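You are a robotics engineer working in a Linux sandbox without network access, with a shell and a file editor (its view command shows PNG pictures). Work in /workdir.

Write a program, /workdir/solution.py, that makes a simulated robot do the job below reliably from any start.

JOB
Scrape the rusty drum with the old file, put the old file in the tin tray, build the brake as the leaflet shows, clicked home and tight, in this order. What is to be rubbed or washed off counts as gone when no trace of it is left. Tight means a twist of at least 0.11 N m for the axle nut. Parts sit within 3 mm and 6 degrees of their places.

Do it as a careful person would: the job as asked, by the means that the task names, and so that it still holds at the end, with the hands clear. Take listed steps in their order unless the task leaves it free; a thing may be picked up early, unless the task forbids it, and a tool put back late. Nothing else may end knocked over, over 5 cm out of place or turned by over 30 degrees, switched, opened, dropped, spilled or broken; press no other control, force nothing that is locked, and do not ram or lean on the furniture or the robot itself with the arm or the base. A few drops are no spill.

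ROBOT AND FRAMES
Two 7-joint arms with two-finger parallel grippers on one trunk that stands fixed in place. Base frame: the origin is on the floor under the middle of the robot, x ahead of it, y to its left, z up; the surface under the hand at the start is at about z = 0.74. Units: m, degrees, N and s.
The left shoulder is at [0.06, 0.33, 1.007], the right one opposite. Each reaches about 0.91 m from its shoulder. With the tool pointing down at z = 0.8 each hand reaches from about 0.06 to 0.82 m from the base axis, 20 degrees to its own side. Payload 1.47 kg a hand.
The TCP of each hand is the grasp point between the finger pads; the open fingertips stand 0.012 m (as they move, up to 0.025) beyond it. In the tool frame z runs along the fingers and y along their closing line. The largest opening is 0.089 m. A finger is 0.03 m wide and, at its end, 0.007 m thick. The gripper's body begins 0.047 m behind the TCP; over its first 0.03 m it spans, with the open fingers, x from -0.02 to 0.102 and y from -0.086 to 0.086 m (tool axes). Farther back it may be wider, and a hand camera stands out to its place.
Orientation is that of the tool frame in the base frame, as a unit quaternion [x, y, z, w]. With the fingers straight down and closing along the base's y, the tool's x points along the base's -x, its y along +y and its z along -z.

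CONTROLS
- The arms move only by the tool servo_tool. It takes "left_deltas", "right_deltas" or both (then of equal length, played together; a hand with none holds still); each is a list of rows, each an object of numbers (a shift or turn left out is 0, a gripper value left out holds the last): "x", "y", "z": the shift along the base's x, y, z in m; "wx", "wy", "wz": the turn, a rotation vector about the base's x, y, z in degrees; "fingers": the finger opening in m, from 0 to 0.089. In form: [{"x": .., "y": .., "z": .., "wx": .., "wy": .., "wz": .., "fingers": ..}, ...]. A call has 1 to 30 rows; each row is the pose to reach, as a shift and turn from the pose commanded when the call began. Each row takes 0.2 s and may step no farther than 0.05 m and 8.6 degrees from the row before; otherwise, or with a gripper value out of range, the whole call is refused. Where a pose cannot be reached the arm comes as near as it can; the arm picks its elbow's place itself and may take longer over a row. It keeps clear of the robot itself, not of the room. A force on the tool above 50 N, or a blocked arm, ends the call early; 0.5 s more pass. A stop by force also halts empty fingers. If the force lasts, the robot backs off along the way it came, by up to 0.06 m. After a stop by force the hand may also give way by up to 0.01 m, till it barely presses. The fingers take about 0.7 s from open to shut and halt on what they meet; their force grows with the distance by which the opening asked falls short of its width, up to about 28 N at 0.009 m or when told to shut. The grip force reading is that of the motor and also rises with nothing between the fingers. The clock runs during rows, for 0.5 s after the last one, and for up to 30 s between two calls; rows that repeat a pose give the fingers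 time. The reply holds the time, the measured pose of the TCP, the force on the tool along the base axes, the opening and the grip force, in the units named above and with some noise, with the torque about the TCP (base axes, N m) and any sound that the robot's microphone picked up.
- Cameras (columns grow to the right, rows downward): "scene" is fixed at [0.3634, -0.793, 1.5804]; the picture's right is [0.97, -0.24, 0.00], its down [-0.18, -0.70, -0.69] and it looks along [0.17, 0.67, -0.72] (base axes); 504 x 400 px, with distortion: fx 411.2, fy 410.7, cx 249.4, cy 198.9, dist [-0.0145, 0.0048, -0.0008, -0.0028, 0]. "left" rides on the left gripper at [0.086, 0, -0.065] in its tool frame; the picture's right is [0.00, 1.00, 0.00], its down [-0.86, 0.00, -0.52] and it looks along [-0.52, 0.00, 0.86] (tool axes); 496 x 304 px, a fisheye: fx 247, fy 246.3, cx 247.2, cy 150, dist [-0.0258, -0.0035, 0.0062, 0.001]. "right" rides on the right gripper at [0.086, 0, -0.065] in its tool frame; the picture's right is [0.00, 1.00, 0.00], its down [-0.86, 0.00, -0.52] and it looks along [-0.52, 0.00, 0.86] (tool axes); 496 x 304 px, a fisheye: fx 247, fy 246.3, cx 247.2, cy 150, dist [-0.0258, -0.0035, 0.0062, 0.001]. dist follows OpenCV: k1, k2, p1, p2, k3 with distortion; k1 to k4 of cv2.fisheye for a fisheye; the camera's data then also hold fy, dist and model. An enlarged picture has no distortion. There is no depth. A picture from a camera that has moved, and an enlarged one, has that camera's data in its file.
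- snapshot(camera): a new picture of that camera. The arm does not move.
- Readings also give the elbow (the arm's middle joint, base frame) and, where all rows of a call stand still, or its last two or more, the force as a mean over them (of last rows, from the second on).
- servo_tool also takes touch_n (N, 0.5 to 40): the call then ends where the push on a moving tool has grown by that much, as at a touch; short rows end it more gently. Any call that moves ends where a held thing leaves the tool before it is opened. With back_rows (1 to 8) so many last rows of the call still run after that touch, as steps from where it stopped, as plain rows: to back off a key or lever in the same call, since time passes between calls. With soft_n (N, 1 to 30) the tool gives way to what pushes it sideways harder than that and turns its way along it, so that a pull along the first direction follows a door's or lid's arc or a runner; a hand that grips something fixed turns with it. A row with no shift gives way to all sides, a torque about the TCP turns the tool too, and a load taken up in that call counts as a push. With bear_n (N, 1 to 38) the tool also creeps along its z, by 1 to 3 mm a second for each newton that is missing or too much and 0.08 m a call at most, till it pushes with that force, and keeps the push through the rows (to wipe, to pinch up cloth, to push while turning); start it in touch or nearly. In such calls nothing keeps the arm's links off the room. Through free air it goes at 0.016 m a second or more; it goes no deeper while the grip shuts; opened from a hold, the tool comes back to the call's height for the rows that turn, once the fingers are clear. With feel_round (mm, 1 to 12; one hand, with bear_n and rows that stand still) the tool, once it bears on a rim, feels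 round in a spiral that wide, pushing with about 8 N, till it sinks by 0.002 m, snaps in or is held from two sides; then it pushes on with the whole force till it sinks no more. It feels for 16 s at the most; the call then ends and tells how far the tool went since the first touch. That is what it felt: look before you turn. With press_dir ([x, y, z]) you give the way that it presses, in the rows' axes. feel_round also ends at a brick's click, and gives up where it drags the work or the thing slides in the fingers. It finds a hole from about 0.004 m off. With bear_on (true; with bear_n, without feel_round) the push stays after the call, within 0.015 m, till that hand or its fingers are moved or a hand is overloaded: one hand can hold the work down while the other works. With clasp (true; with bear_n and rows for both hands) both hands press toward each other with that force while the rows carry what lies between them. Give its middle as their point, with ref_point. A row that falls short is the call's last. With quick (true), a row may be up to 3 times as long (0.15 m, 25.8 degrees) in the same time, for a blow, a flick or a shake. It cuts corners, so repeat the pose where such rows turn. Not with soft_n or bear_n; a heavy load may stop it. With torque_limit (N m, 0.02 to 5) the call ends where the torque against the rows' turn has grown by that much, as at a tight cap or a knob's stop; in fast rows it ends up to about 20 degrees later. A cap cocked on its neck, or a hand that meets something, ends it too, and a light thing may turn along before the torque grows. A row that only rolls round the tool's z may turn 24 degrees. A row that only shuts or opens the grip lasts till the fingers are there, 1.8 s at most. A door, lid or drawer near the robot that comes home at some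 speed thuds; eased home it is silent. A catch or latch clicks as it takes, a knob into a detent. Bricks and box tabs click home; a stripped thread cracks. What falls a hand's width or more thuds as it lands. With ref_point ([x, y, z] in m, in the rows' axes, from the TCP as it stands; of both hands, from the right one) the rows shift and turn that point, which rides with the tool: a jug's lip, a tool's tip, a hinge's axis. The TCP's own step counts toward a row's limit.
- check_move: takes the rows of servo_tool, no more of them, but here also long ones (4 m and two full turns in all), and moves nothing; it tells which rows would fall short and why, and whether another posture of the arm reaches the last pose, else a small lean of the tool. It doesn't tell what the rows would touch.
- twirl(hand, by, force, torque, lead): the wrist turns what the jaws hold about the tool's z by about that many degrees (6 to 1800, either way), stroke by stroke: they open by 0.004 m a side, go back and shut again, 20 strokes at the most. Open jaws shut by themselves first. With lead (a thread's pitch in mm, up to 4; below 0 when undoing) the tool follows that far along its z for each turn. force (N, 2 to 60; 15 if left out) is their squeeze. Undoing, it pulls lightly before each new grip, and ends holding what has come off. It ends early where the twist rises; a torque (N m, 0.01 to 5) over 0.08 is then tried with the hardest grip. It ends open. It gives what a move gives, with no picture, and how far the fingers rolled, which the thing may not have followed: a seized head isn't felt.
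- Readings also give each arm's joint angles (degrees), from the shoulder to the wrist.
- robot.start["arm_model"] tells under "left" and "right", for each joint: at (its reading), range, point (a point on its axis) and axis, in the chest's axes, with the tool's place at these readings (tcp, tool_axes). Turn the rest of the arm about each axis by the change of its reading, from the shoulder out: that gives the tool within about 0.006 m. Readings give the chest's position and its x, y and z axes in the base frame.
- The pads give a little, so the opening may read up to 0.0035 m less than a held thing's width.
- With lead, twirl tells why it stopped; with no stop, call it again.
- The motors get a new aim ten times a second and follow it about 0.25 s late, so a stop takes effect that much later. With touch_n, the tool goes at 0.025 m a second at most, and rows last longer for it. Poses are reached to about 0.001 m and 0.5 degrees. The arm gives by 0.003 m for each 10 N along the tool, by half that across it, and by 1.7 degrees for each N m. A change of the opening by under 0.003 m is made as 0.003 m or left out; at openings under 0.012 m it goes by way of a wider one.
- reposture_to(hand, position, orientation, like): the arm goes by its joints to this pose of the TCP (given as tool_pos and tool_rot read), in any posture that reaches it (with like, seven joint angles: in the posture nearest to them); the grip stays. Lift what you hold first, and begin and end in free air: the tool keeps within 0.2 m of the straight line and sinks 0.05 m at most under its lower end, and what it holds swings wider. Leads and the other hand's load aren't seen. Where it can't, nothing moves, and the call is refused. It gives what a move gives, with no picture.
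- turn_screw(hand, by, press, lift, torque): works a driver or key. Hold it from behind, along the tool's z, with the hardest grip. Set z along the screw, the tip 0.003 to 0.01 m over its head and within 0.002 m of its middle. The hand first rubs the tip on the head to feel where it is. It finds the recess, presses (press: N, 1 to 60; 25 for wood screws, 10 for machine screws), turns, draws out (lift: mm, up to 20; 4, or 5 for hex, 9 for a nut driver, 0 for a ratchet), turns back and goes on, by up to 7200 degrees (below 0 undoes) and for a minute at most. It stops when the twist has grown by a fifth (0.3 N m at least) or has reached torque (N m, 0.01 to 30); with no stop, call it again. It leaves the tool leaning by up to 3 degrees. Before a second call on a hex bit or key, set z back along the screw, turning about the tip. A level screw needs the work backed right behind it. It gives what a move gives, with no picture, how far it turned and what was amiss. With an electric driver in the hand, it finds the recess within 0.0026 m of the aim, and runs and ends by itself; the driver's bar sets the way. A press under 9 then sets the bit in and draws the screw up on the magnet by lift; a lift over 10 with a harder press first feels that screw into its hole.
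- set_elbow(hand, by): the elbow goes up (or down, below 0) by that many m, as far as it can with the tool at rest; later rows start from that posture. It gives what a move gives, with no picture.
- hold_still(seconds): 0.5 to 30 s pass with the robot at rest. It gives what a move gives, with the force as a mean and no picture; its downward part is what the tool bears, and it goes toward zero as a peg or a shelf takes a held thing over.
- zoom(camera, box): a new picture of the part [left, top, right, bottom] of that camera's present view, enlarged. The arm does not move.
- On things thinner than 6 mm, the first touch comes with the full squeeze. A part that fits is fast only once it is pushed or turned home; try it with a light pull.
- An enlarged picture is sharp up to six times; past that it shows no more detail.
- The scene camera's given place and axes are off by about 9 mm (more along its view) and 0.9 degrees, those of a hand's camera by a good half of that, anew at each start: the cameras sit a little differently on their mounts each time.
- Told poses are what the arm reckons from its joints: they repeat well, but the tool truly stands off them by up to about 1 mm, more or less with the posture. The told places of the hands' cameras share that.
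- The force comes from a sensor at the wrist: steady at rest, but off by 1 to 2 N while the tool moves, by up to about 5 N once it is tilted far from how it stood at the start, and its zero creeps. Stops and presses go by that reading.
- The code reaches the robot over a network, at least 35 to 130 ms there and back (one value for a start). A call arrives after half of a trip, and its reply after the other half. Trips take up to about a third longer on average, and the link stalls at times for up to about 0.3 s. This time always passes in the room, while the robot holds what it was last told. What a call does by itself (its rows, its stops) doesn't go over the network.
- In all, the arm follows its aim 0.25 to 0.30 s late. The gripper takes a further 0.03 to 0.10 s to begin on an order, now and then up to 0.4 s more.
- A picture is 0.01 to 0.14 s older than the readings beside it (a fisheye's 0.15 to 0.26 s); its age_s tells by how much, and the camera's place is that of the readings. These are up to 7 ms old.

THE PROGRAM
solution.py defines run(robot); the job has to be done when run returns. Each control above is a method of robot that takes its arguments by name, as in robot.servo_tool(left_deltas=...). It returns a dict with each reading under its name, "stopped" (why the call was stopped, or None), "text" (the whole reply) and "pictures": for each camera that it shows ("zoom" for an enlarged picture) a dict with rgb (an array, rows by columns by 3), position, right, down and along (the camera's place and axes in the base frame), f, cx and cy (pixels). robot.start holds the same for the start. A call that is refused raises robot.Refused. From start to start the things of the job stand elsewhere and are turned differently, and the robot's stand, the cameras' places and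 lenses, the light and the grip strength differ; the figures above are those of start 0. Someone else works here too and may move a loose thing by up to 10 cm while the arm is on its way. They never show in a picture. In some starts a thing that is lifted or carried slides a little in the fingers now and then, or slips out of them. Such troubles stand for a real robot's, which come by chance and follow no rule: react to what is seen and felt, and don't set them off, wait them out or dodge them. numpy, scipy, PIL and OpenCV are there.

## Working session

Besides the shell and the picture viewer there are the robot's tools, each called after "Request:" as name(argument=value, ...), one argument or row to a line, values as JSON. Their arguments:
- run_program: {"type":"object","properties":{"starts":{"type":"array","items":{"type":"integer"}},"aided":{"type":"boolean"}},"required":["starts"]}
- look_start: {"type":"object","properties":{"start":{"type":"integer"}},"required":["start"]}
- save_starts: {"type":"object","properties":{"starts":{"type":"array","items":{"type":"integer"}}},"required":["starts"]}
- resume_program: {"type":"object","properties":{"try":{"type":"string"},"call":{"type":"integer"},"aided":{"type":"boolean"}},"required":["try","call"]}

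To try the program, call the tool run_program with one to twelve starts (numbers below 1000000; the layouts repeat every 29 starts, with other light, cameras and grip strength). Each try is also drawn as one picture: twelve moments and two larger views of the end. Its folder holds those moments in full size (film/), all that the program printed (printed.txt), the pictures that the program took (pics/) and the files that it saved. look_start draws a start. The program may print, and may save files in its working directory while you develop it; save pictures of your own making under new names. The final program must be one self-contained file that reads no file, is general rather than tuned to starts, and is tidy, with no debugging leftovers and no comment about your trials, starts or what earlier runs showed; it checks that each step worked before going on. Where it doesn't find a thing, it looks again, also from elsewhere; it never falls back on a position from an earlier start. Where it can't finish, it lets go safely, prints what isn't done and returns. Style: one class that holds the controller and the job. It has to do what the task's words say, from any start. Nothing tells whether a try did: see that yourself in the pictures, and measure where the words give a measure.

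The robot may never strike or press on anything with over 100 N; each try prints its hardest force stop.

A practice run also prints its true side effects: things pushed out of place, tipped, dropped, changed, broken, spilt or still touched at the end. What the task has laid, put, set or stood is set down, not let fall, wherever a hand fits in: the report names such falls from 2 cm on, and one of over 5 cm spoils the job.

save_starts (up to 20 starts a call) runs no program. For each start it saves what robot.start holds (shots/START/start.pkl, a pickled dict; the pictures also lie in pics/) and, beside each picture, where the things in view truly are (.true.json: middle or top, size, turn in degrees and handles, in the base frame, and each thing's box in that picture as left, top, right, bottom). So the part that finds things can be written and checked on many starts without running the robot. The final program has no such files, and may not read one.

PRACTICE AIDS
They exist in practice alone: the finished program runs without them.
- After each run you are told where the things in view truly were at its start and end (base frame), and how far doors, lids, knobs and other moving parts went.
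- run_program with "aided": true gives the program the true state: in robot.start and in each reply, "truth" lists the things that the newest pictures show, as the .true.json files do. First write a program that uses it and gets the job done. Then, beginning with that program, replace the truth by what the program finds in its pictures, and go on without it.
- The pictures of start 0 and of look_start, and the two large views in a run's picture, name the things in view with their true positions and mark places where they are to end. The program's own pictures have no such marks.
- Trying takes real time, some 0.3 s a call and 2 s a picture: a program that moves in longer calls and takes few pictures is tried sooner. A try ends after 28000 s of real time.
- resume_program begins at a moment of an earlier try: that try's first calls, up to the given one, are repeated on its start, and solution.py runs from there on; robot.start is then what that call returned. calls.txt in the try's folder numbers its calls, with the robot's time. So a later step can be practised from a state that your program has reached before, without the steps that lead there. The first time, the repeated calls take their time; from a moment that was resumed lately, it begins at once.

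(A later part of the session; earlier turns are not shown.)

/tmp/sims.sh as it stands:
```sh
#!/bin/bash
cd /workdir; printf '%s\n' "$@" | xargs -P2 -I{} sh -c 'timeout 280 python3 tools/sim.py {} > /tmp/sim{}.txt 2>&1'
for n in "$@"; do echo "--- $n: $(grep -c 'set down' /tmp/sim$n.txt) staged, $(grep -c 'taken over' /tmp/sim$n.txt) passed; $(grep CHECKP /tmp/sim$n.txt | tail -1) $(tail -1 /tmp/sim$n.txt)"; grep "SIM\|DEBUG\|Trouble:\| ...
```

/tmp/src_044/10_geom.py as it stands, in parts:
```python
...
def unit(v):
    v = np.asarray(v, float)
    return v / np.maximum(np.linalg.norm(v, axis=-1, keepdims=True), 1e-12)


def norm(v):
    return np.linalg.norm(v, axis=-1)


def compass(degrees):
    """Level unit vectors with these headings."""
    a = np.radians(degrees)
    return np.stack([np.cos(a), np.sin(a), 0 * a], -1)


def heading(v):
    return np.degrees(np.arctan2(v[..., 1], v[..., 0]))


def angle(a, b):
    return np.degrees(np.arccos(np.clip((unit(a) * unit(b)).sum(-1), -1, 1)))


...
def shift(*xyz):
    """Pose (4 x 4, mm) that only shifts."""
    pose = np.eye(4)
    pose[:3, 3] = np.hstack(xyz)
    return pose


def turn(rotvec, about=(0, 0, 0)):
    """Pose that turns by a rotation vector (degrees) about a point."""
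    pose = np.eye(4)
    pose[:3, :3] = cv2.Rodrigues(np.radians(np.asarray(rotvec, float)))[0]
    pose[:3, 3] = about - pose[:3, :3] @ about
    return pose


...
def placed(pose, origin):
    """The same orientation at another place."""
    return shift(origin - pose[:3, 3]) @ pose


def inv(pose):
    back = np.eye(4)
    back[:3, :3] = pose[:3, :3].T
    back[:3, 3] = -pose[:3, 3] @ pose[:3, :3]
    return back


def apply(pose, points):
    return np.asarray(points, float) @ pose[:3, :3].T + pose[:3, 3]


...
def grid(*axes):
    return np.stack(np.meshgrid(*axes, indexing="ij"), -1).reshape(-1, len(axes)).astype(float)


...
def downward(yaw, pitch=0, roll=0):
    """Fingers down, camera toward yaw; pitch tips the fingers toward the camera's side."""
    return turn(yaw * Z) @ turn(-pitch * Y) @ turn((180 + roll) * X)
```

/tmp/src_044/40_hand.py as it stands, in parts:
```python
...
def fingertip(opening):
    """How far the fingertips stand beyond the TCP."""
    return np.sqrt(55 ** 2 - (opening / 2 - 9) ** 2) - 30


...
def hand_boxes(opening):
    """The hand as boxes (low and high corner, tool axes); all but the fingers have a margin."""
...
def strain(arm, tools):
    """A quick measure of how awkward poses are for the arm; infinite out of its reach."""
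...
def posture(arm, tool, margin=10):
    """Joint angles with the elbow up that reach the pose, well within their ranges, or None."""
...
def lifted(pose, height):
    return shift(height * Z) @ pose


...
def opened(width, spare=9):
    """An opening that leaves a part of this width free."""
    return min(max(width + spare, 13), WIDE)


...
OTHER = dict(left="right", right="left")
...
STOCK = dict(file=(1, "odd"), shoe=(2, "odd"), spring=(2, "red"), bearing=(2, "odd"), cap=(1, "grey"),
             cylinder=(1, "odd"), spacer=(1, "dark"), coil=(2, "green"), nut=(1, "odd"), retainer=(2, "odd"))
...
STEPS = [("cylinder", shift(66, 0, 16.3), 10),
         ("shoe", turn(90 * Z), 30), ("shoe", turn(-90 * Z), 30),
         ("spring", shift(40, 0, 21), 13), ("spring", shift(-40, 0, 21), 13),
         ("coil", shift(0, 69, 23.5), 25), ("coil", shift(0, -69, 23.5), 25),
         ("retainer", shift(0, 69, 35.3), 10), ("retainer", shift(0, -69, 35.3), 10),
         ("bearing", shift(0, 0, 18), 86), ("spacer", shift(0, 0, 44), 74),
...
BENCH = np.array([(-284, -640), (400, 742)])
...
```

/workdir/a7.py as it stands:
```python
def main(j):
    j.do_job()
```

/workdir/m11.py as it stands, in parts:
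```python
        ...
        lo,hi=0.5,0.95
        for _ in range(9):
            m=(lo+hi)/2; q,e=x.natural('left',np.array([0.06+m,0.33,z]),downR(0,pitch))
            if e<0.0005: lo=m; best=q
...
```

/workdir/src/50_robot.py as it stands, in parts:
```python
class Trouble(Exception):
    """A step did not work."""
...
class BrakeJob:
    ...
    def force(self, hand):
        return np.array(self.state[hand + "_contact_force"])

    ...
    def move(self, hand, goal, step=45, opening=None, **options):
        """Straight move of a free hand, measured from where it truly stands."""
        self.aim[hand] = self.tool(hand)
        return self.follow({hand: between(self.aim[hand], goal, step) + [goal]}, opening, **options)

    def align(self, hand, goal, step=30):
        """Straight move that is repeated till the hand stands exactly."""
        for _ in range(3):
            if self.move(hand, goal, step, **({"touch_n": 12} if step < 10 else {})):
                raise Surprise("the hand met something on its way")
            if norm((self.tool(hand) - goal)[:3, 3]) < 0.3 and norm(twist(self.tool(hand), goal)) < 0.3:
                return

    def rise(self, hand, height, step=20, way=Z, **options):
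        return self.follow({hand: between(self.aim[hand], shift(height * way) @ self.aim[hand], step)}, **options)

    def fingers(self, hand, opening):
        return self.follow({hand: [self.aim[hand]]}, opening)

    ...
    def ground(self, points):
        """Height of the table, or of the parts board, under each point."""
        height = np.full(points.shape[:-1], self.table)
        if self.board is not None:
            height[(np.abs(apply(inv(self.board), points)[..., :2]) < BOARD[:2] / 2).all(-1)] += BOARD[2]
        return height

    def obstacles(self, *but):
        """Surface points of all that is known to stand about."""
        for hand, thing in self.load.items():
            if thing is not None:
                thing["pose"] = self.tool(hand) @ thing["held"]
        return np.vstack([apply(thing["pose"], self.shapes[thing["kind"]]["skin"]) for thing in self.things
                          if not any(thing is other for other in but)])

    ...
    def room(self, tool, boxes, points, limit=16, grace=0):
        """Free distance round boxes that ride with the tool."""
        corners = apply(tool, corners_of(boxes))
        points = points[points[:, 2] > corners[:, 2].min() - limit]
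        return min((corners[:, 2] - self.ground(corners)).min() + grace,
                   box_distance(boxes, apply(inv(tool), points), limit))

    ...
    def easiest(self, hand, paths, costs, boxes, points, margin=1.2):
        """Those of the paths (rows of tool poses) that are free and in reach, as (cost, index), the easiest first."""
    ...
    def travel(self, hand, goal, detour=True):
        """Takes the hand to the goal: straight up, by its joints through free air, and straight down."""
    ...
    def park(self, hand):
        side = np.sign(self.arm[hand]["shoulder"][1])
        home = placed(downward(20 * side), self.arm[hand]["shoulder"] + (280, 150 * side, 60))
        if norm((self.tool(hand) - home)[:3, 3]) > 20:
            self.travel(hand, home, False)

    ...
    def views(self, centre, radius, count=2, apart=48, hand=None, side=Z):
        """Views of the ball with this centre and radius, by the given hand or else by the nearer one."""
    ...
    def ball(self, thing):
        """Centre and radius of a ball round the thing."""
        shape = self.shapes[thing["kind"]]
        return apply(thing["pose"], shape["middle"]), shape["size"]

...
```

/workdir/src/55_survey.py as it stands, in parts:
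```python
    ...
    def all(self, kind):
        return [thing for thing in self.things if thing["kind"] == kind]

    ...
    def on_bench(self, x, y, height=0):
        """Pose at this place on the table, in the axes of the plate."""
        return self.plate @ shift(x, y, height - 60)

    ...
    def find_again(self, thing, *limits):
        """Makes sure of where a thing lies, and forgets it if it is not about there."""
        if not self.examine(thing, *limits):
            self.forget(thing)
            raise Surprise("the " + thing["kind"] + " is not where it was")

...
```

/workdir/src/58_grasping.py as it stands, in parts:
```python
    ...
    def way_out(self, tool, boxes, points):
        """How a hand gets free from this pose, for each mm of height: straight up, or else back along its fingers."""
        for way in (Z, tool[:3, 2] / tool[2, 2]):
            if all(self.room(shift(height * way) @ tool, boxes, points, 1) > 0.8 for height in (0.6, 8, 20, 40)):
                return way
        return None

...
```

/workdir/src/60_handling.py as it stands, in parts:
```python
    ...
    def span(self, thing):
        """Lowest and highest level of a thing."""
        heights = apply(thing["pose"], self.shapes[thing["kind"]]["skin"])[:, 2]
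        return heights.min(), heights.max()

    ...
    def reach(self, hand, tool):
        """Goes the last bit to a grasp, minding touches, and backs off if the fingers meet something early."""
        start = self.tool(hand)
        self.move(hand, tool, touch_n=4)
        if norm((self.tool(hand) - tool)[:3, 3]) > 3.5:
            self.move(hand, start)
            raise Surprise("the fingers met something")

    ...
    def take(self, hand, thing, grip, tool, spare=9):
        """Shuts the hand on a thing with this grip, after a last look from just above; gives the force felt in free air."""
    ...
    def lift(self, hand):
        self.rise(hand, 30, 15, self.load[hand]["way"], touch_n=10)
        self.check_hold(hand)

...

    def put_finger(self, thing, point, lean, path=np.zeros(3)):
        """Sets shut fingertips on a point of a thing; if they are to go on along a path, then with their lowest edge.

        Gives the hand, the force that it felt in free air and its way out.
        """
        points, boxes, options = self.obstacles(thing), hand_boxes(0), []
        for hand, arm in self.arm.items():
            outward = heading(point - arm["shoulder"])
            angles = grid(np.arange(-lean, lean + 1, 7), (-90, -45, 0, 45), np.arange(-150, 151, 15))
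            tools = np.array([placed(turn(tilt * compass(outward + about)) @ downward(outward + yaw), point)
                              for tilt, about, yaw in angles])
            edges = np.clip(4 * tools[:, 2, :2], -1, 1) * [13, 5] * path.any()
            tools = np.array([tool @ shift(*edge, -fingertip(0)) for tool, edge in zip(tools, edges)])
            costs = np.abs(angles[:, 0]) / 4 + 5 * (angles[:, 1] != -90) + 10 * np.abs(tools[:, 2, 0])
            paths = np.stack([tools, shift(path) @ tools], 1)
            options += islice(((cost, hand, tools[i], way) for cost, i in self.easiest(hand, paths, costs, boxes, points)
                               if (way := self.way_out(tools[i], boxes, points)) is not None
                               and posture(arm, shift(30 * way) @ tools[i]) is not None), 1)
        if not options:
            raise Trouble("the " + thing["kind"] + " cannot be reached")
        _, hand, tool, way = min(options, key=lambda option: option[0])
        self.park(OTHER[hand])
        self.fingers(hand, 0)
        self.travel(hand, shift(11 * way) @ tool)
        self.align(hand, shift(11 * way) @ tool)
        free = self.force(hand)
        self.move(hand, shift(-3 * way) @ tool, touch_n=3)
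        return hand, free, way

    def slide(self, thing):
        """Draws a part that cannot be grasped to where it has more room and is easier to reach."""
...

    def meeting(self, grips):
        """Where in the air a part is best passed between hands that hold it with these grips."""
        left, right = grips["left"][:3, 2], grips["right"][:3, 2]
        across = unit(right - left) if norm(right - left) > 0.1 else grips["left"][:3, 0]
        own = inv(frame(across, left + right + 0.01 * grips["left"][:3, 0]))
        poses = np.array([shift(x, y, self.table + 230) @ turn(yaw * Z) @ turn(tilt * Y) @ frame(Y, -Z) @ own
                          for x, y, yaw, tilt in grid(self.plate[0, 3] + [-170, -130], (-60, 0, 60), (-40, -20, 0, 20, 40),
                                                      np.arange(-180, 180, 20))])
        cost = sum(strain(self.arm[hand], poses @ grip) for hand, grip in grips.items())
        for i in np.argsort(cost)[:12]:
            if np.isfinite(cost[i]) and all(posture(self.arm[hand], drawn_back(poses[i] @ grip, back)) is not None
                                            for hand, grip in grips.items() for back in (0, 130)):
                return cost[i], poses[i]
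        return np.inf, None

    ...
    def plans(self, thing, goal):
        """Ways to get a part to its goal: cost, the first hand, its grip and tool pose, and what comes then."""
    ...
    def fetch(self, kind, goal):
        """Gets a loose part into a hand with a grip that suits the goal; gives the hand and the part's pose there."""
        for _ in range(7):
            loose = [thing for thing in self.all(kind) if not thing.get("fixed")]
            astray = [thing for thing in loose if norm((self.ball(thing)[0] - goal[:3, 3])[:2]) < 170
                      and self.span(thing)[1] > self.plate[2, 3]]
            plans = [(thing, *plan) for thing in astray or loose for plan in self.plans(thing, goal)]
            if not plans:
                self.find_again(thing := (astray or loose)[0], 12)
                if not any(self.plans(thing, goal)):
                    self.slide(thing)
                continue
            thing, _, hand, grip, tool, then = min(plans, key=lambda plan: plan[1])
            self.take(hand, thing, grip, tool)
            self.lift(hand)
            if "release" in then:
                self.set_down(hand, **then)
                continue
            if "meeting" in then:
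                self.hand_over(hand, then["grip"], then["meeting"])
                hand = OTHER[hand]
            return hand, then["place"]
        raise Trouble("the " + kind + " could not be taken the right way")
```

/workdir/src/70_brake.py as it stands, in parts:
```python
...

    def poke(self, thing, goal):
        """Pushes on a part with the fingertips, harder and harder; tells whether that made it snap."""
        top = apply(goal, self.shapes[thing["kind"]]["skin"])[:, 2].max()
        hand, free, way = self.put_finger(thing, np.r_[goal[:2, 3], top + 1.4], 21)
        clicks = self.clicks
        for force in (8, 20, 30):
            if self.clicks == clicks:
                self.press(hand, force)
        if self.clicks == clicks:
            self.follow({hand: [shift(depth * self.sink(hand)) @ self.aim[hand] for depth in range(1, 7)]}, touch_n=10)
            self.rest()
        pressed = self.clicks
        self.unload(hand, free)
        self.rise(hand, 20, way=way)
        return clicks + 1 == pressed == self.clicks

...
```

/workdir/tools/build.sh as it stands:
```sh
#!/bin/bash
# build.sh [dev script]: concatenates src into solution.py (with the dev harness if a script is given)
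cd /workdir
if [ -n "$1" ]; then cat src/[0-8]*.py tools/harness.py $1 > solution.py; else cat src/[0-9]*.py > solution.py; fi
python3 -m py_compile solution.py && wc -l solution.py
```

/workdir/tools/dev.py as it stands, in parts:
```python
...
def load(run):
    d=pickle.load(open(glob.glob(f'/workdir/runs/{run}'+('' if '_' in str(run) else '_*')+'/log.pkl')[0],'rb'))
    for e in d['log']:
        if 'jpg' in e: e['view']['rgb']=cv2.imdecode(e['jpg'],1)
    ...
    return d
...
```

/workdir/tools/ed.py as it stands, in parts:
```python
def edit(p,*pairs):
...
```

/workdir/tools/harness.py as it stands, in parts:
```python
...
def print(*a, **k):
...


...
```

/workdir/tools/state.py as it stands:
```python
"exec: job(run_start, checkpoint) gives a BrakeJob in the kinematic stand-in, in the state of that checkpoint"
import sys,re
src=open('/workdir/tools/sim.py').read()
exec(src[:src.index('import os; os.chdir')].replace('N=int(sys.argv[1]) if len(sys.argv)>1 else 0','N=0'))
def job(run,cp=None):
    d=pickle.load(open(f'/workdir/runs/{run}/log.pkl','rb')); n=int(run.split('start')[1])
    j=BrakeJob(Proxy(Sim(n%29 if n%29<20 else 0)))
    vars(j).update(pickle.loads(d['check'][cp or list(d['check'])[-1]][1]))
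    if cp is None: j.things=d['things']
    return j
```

```bash
cd /workdir; tools/build.sh a7.py; cat > m45.py <<'EOF'
exec(open('/workdir/tools/state.py').read())
import time
np.set_printoptions(precision=1,suppress=True)
def tryit(j,t,goal):
    t0=time.time()
    n=len(j.views(j.ball(t)[0],max(42,j.ball(t)[1]+14)))
    ps=list(j.plans(t,goal))
    if ps:
        c,hand,grip,tool,then=min(ps,key=lambda p:p[0]); msg='plan %.1f %s lean %.0f %s'%(c,hand,angle(tool[:3,2],-Z),list(then))
        try: j.take(hand,t,grip,tool); j.lift(hand); j.park(hand); msg+=' way %s'%t['way']
        except Trouble as e: msg+=' TROUBLE '+str(e)
        j.load[hand]=None
    else:
        try: p=t['pose'][:3,3].copy(); j.slide(t); msg='slide %s then %d'%(t['pose'][:3,3]-p,len(list(j.plans(t,goal))))
        except Trouble as e: msg='TROUBLE '+str(e)
    print('  views',n,msg,'%.0fs'%(time.time()-t0),flush=True)
j=job('044_start1'); t=j.all('cylinder')[0]; tryit(j,t,j.plate@STEPS[0][1])
j=job('044_start6')
for s in (30,90,150,210,270,330):
    side=unit(Z+compass(s)); c=j.on_bench(0,0)[:3,3]; v=j.views(c,250,1,15,side=side)
    e=v[0]['pose'][:3,3]-c; print(s,v[0]['hand'],'elev %.0f az %.0f'%(angle(e,Z),heading(e)))
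G={k:p for k,p,*_ in STEPS}
for kind,R in (('coil',np.eye(4)),('coil',turn(90*Y)),('retainer',np.eye(4)),('nut',np.eye(4)),('bearing',np.eye(4)),('cap',np.eye(4)),('spacer',turn(90*Y))):
    for az,x in ((90,12),(180,0),(0,20),(270,0)):
        j=job('044_start6')
        t=dict(kind=kind); sk=apply(R,j.shapes[kind]['skin'])
        t['pose']=j.on_bench(0,0)@turn((az-90)*Z)@shift(x,76-sk[:,1].min(),-sk[:,2].min())@R
        j.things=[o for o in j.things if o['kind']!=kind]+[t]
        print(kind,az,end=''); tryit(j,t,j.plate@G[kind])
EOF
timeout 560 python3 m45.py 2>&1 | cut -c1-170
```

```text
2469 solution.py
```

```bash
cd /workdir; (timeout 500 python3 -u m45.py > /tmp/m45.txt 2>&1 &) ; sleep 120; cut -c1-170 /tmp/m45.txt; top -bn1 | head -12 | tail -6
```

```text
   slid cylinder [645.7 221.4 749.5]
  views 2 slide [40.  69.3  0. ] then 1 16s
30 left elev 47 az 38
90 left elev 47 az 83
150 left elev 35 az 136
210 right elev 47 az -160
270 right elev 42 az -96
330 right elev 35 az -41
coil 90
#15 t23 picked coil lean 60 left [524.8 139.  767. ] F [0. 0. 0.] w 13.3
  views 2 plan 7.2 left lean 60 ['release', 'rest'] way [-0.   1.7  1. ] 41s
coil 180
   posture off [-8.7 -0.1  8.2  0.2  1.3 -0.9 -1.1]
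#16 t25 picked coil lean 60 right [415.7  39.9 766.3] F [0. 0. 0.] w 13.3
   posture off [-9.4 -0.2  8.8  0.2  1.7 -1.3 -1.3]
  views 2 plan 6.7 right lean 60 ['release', 'rest'] way [-1.7 -0.   1. ] 38s
coil 0
  PID USER      PR  NI    VIRT    RES    SHR S  %CPU  %MEM     TIME+ COMMAND
 2267 agent     20   0  614140 220652  55532 R  99.1   5.4   2:02.04 python3.13
 1935 root      20   0       0      0      0 I   5.0   0.0   0:01.53 kdamond.0
    1 root      10 -10   67492  14904   9900 S   0.0   0.4   4:33.10 process_a+
    2 root      20   0       0      0      0 S   0.0   0.0   0:00.01 kthreadd
    3 root      20   0       0      0      0 S   0.0   0.0   0:00.00 pool_work+
```

```bash
sleep 240; grep -v "posture off\|picked" /tmp/m45.txt | cut -c1-170 | tail -n +9
```

```text
coil 90
  views 2 plan 7.2 left lean 60 ['release', 'rest'] way [-0.   1.7  1. ] 41s
coil 180
  views 2 plan 6.7 right lean 60 ['release', 'rest'] way [-1.7 -0.   1. ] 38s
coil 0
  views 2 TROUBLE the coil cannot be reached 50s
coil 270
  views 2 TROUBLE the coil cannot be reached 58s
coil 90
  views 2 TROUBLE the coil cannot be reached 18s
coil 180
  views 2 TROUBLE the coil cannot be reached 20s
coil 0
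  views 2 TROUBLE the coil cannot be reached 18s
coil 270
  views 2 TROUBLE the coil cannot be reached 22s
retainer 90
   slid retainer [581.4 180.7 743.7]
  views 2 slide [56.6 56.6  0. ] then 2 30s
retainer 180
   slid retainer [360.   79.9 743.7]
  views 2 slide [-69.3  40.    0. ] then 2 34s
retainer 0
```

```bash
cd /workdir; pkill -f m45.py; python3 - <<'EOF'
exec(open('/workdir/tools/ed.py').read())
edit('src/60_handling.py',
(('    def put_finger(','    def meeting('),'''    def rough_pinches(self, thing):
        """Ways to get a part between the fingers just anyhow, as (cost, hand, tool pose, width), the easiest first."""
        skin, (centre, _) = apply(thing["pose"], self.shapes[thing["kind"]]["skin"]), self.ball(thing)
        end, found = skin[norm((skin - centre)[:, :2]).argmax()] - centre, []
        level = max(skin[:, 2].min() + 1.5, skin[:, 2].max() - 22)
        for along, yaw, pitch in grid((0, 0.7, -0.7), np.arange(0, 360, 15), (-20, 0, 20, 35, 50, 58, 66)):
            tips = placed(downward(yaw, pitch), np.r_[(centre + along * end)[:2], level]) @ shift(15 * np.sign(pitch) * X)
            x, y, z = apply(inv(tips), skin).T
            held = y[(np.abs(x) < 14.5) & (z < -0.5) & (z > -40)]
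            if len(held) > 5 and (width := np.ptp(held)) < 70:
                tool = tips @ shift(0, held.min() + width / 2, -fingertip(width))
                found += [(strain(arm, tool) + width / 8 + 4 * abs(along) + abs(pitch) / 30, hand, tool, width)
                          for hand, arm in self.arm.items()]
        return sorted((option for option in found if np.isfinite(option[0])), key=lambda option: option[0])

    def drag(self, thing):
        """Draws a part that has no proper grasp to where it has more room and is easier to reach."""
        skin, (centre, _) = apply(thing["pose"], self.shapes[thing["kind"]]["skin"]), self.ball(thing)
        points, bottom = self.obstacles(thing), skin[:, 2].min()
        others = KDTree(points[(points[:, 2] < bottom + 70) & (points[:, 2] > bottom + 1), :2])

        def rating(path):
            gaps = [others.query(skin[::3, :2] + k * path[:2])[0].min() for k in np.linspace(0, 1, 12)]
            stretch = min(abs(norm((centre + path - arm["shoulder"])[:2]) - 490) for arm in self.arm.values())
            inside = apply(inv(self.plate), centre + path)[0] > BENCH[0, 0] + 50
            return (stretch / 130) ** 2 + 60 / (gaps[-1] + 1) + 30 * (min(gaps) < min(gaps[0] - 1, 4)) + 90 * (not inside)

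        def ways():
            paths = sorted((length * compass(bearing) for length, bearing in grid((30, 50, 80), np.arange(0, 360, 20))), key=rating)
            for _, hand, tool, width in self.rough_pinches(thing):
                boxes, arm = hand_boxes(round(opened(width))), self.arm[hand]
                if (way := self.way_out(tool, boxes, np.vstack([points, skin]))) is not None:
                    yield from ((hand, tool, width, way, path) for path in paths[:10]
                                if all(self.room(shift(k * path) @ tool, boxes, points, 1) > 0.8 for k in (0.15, 0.3, 0.6, 1))
                                and all(posture(arm, shift(more) @ tool) is not None for more in (0 * Z, 30 * way, path)))
            raise Trouble("the " + thing["kind"] + " cannot be reached")

        hand, tool, width, way, path = next(ways())
        self.park(OTHER[hand])
        self.fingers(hand, opened(width))
        self.travel(hand, shift(25 * way) @ tool)
        self.reach(hand, tool)
        self.fingers(hand, 0)
        self.move(hand, shift(path + 2 * Z) @ tool, 10, touch_n=8)
        thing["pose"] = shift((self.tool(hand) - tool)[:3, 3] * [1, 1, 0]) @ thing["pose"]
        self.fingers(hand, opened(width))
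        self.rise(hand, 30, way=way, touch_n=8)
        self.find_again(thing, 14)

'''),('self.slide(thing)','self.drag(thing)'))
edit('src/70_brake.py',
('''    def poke(self, thing, goal):''','''    def put_finger(self, thing, point):
        """Sets shut fingertips on a point of a thing; gives the hand and the force that it felt in free air."""
        points, options = self.obstacles(thing), []
        for hand, arm in self.arm.items():
            outward, angles = heading(point - arm["shoulder"]), grid(np.arange(-21, 22, 7), np.arange(-150, 151, 15))
            tools = np.array([placed(turn(tilt * compass(outward - 90)) @ downward(outward + yaw), point)
                              @ shift(0, 0, -fingertip(0)) for tilt, yaw in angles])
            paths, costs = np.stack([lifted(tools, 30), tools], 1), np.abs(angles[:, 0]) / 4 + 10 * np.abs(tools[:, 2, 0])
            options += [(cost, hand, tools[i]) for cost, i in islice(self.easiest(hand, paths, costs, hand_boxes(0), points), 1)]
        if not options:
            raise Trouble("the " + thing["kind"] + " cannot be reached")
        _, hand, tool = min(options, key=lambda option: option[0])
        self.park(OTHER[hand])
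        self.fingers(hand, 0)
        self.travel(hand, lifted(tool, 10))
        self.align(hand, lifted(tool, 10))
        free = self.force(hand)
        self.move(hand, lifted(tool, -3), touch_n=3)
        return hand, free

    def poke(self, thing, goal):'''),
('hand, free, way = self.put_finger(thing, np.r_[goal[:2, 3], top + 1.4], 21)','hand, free = self.put_finger(thing, np.r_[goal[:2, 3], top + 1.4])'),
('self.rise(hand, 20, way=way)','self.rise(hand, 20)'))
EOF
grep -n "def lifted" -A2 src/10_geom.py; grep -n "slide\|put_finger" tools/*.py | cut -c1-220; sed -i 's/j.slide(t)/j.drag(t)/' m45.py
```

```text
tools/explib.py:5:ARM={'left': {'at': [86.88, -32.02, -47.3, 107.95, -23.08, 94.51, -137.68], 'range': [[-175.0, 175.0], [-116.0, 118.0], [-175.0, 175.0], [-3.0, 181.0], [-175.0, 175.0], [-95.0, 178.0], [-175.0, 175.0]],
tools/harness.py:77:tap('slide', lambda j, r, first, th: print('   slid', th['kind'], j.ball(th)[0]))
```

```bash
cd /workdir; grep -n "lifted" src/10_geom.py src/40_hand.py | head -3; sed -i "s/tap('slide', /tap('drag', /; s/'   slid'/'   dragged'/" tools/harness.py; tools/build.sh a7.py; python3 - <<'EOF'
s=open('/workdir/m45.py').read()
a=s.index('for s in (30'); b=s.index('G={')
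s=s[:a]+s[b:]
s=s.replace("j=job('044_start1')","K=int(sys.argv[1]); j=job('044_start1')").replace("for kind,R in (","for kind,R in ((").replace("('spacer',turn(90*Y))):","('spacer',turn(90*Y)),('spring',turn(90*Z)@turn(90*Y))))[K::2]:")
s=s.replace("((90,12),(180,0),(0,20),(270,0))","((90,5),(180,0),(0,20))").replace("job('044_start6')","job('044_start1')")
open('/workdir/m45.py','w').write(s)
EOF
for k in 0 1; do (timeout 900 python3 -u m45.py $k > /tmp/m45_$k.txt 2>&1 &); done; sleep 420; cat /tmp/m45_0.txt /tmp/m45_1.txt | grep -v "posture off\|picked\|dragged" | cut -c1-170 | paste -sd' ' | sed 's/s \([a-z]* [0-9]\)/s\n\1/g'
```

```text
src/40_hand.py:148:def lifted(pose, height):
src/40_hand.py:246:    return lifted(tool, 48.5 - apply(tool, corners_of(hand_boxes(9)[:1]))[:, 2].min())
2487 solution.py
  views 2 TROUBLE the cylinder cannot be reached 38s
coil 90   views 2 TROUBLE the coil cannot be reached 59s
coil 180   views 2 plan 6.4 right lean 60 ['release', 'rest'] way [-1.7  0.   1. ] 33s
coil 0   views 2 TROUBLE the coil cannot be reached 38s
retainer 90   views 2 TROUBLE the retainer cannot be reached 29s
retainer 180   views 2 slide [-40.  -69.3   0. ] then 2 25s
retainer 0   views 2 TROUBLE the retainer cannot be reached 20s
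bearing 90   views 2 TROUBLE the bearing cannot be reached 36s
bearing 180   views 2 plan 5.0 left lean 40 ['release', 'rest'] way [-0.8  0.   1. ] 21s
bearing 0   views 2 TROUBLE the bearing cannot be reached 30s
spacer 90   views 2 TROUBLE the spacer cannot be reached 32s
spacer 180   views 2 slide [-61.3  51.4   0. ] then 2 17s
spacer 0   views 2 TROUBLE the spacer cannot be reached 19s   views 2 TROUBLE the cylinder cannot be reached 38s
coil 90   views 2 TROUBLE the coil cannot be reached 21s
coil 180   views 2 slide [-40.  -69.3   0. ] then 1 15s
coil 0   views 2 TROUBLE the coil cannot be reached 25s
nut 90   views 2 TROUBLE the nut cannot be reached 22s
nut 180   views 2 slide [-61.3  51.4   0. ] then 2 13s
nut 0   views 2 TROUBLE the nut cannot be reached 19s
cap 90   views 2 plan 5.1 left lean 40 ['release', 'rest'] way [-0.2  0.8  1. ] 47s
cap 180   views 2 plan 4.5 left lean 20 ['release', 'rest'] way [-0.4  0.   1. ] 53s
cap 0   views 2 TROUBLE the cap cannot be reached 34s
spring 90   views 2 TROUBLE the spring cannot be reached 21s
spring 180   views 2 slide [-47.   17.1   0. ] then 0 27s
spring 0   views 2 TROUBLE the spring cannot be reached 25s
```

```bash
cd /workdir; python3 - <<'EOF'
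exec(open('/workdir/tools/ed.py').read())
edit('src/60_handling.py',
(('    def drag(','    def meeting('),'''    def drag_paths(self, thing, shunned):
        """The best shifts that give a part more room, bring it within easy reach and take it away from a place."""
        skin, (centre, _), points = self.skin(thing), self.ball(thing), self.obstacles(thing)
        others = KDTree(points[np.abs(points[:, 2] - skin[:, 2].min() - 36) < 35, :2])

        def rating(path):
            gaps = [others.query(skin[::3, :2] + k * path[:2])[0].min() for k in np.linspace(0, 1, 12)]
            stretch = min(abs(norm((centre + path - arm["shoulder"])[:2]) - 490) for arm in self.arm.values())
            level = np.ptp(self.ground(skin + path)) == 0 and apply(inv(self.plate), centre + path)[0] > BENCH[0, 0] + 50
            return (stretch / 130) ** 2 + 60 / (gaps[-1] + 1) - norm(centre + path - shunned) / 25 \\
                + 30 * (min(gaps) < min(gaps[0] - 1, 4)) + 60 * (not level)

        return sorted((length * compass(bearing) for length, bearing in grid((30, 50, 80), np.arange(0, 360, 20))), key=rating)[:10]

    def drag(self, thing, shunned):
        """Pinches a part just anyhow and draws it to a better place; tells whether there was a way to do so."""
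        points, paths = self.obstacles(thing), self.drag_paths(thing, shunned)
        for _, hand, tool, width in self.rough_pinches(thing):
            boxes = hand_boxes(round(opened(width)))
            way = self.way_out(tool, boxes, np.vstack([points, self.skin(thing)]))
            for path in paths if way is not None else ():
                if all(self.room(shift(k * path) @ tool, boxes, points, 1) > 0.8 for k in (0.15, 0.3, 0.6, 1)) \\
                        and all(posture(self.arm[hand], shift(more) @ tool) is not None for more in (0 * Z, 30 * way, path)):
                    self.park(OTHER[hand])
                    self.fingers(hand, opened(width))
                    self.travel(hand, shift(25 * way) @ tool)
                    self.reach(hand, tool)
                    self.fingers(hand, 0)
                    self.move(hand, shift(path + 2 * Z) @ tool, 10, touch_n=8)
                    thing["pose"] = shift((self.tool(hand) - tool)[:3, 3] * [1, 1, 0]) @ thing["pose"]
                    self.fingers(hand, opened(width))
                    self.rise(hand, 30, way=way, touch_n=8)
                    self.find_again(thing, 14)
                    return True
        return False

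    def make_room(self, thing):
        """Draws a part that has no proper grasp to a better place, or else a neighbour out of its way."""
        centre = self.ball(thing)[0]
        near = sorted(((norm(self.skin(other) - centre).min() * (other is not thing), other) for other in self.things
                       if other["kind"] in STOCK and not other.get("fixed")), key=lambda pair: pair[0])
        if not any(self.drag(other, centre) for distance, other in near if distance < 130):
            raise Trouble("the " + thing["kind"] + " cannot be reached")

'''),('self.drag(thing)\n','self.make_room(thing)\n'),
('''        skin, (centre, _) = apply(thing["pose"], self.shapes[thing["kind"]]["skin"]), self.ball(thing)
        end, found''','''        skin, (centre, _) = self.skin(thing), self.ball(thing)
        end, found'''),
('''        heights = apply(thing["pose"], self.shapes[thing["kind"]]["skin"])[:, 2]
''','''        heights = self.skin(thing)[:, 2]
'''),('for _ in range(7):\n            loose','for _ in range(9):\n            loose'))
edit('src/50_robot.py',
('''    def obstacles(self, *but):''','''    def skin(self, thing):
        """Surface points of a thing."""
        return apply(thing["pose"], self.shapes[thing["kind"]]["skin"])

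    def obstacles(self, *but):'''),
('''np.vstack([apply(thing["pose"], self.shapes[thing["kind"]]["skin"]) for thing in self.things
                          if not any(thing is other for other in but)])''','''np.vstack([self.skin(thing) for thing in self.things if not any(thing is other for other in but)])'''))
s=open('/workdir/m45.py').read()
a=s.index('def tryit'); b=s.index('K=int')
s=s[:a]+'''def tryit(j,t,goal):
    t0=time.time(); msg=''
    try:
        for i in range(6):
            ps=list(j.plans(t,goal))
            if ps:
                c,hand,grip,tool,then=min(ps,key=lambda p:p[0]); msg+=' plan %.1f %s lean %.0f'%(c,hand,angle(tool[:3,2],-Z))
                j.take(hand,t,grip,tool); j.lift(hand); j.park(hand); break
            old=[(o,o['pose']) for o in j.things]; j.make_room(t); msg+=' drag '+[o['kind'] for o,p in old if o['pose'] is not p][0]
    except Trouble as e: msg+=' TROUBLE '+str(e)
    print('\\nRES',t['kind'],apply(inv(j.plate),P0),msg,'%.0fs'%(time.time()-t0),flush=True)
'''+s[b:]
s=s.replace("print(kind,az,end=''); ","P0=j.ball(t)[0]; ").replace("tryit(j,t,j.plate@STEPS[0][1])","P0=j.ball(t)[0]; K or tryit(j,t,j.plate@STEPS[0][1])").replace("((90,5),(180,0),(0,20))","((90,5),)")
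open('/workdir/m45.py','w').write(s)
EOF
sed -i "s/lambda j, r, first, th: print('   dragged', th\['kind'\]/lambda j, r, first, th, sh: print('   dragged', r, th['kind']/" tools/harness.py; tools/build.sh a7.py
for k in 0 1; do (timeout 900 python3 -u m45.py $k > /tmp/m45_$k.txt 2>&1 &); done; sleep 400; cat /tmp/m45_0.txt /tmp/m45_1.txt | grep "RES\|Error\|line" | cut -c1-170
```

```text
2500 solution.py
RES cylinder [ -7.  112.4 -49.6]  drag shoe drag cylinder plan 3.4 left lean 25 58s
RES coil [  5.   82.  -53.8]  drag shoe drag cylinder drag coil plan 0.4 left lean 0 179s
RES retainer [  5.   83.8 -56. ]  drag shoe drag cylinder drag retainer plan 0.5 left lean 0 114s
RES coil [  5.  82. -54.]  drag shoe drag cylinder drag coil drag coil plan 3.9 left lean 50 112s
RES nut [  5.   88.7 -55.5]  drag shoe drag cylinder drag nut plan 0.3 left lean 0 97s
RES cap [  5.  101.6 -39.3]  plan 5.1 left lean 40 48s
RES spring [  5.   86.8 -55.6]  drag shoe drag cylinder drag spring drag spring drag spring plan 8.6 left lean 8 102s
```

```bash
cd /workdir; cat /tmp/m45_0.txt /tmp/m45_1.txt | grep "RES\|Error\|line" | cut -c1-170; pgrep -fa m45; cat a7.py; ls runs | tail -3
```

```text
RES cylinder [ -7.  112.4 -49.6]  drag shoe drag cylinder plan 3.4 left lean 25 58s
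RES coil [  5.   82.  -53.8]  drag shoe drag cylinder drag coil plan 0.4 left lean 0 179s
RES retainer [  5.   83.8 -56. ]  drag shoe drag cylinder drag retainer plan 0.5 left lean 0 114s
RES bearing [  5.   95.9 -54. ]  drag shoe plan 6.1 left lean 60 58s
RES spacer [  5.  88. -48.]  drag shoe drag spacer plan 3.6 left lean 40 50s
RES coil [  5.  82. -54.]  drag shoe drag cylinder drag coil drag coil plan 3.9 left lean 50 112s
RES nut [  5.   88.7 -55.5]  drag shoe drag cylinder drag nut plan 0.3 left lean 0 97s
RES cap [  5.  101.6 -39.3]  plan 5.1 left lean 40 48s
RES spring [  5.   86.8 -55.6]  drag shoe drag cylinder drag spring drag spring drag spring plan 8.6 left lean 8 102s
def main(j):
    j.do_job()
044_start5
044_start6
044_start9
```

```bash
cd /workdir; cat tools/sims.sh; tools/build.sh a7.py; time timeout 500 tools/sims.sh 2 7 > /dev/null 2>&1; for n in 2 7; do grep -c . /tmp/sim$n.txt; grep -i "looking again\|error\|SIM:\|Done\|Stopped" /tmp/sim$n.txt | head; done
```

```text
#!/bin/bash
cd /workdir; printf '%s\n' "$@" | xargs -P2 -I{} sh -c 'timeout 280 python3 -u tools/sim.py {} > /tmp/sim{}.txt 2>&1'
for n in "$@"; do echo "--- $n: $(grep -c 'set down' /tmp/sim$n.txt) staged, $(grep -c 'taken over' /tmp/sim$n.txt) passed; $(grep CHECKP /tmp/sim$n.txt | tail -1) $(tail -1 /tmp/sim$n.txt)"; grep "SIM\|DEBUG\|Trouble:\|Error\|Looking\|rust views [012]" /tmp/sim$n.txt | uniq | cut -c1-170; done
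2500 solution.py
103
SIM: unreachable right [ 619.5 -556.1  859.8]
SIM: unreachable right [ 619.5 -556.1  859.8]
Done.
103
Done.
real	1m32.623s
user	2m51.607s
sys	0m0.424s
```

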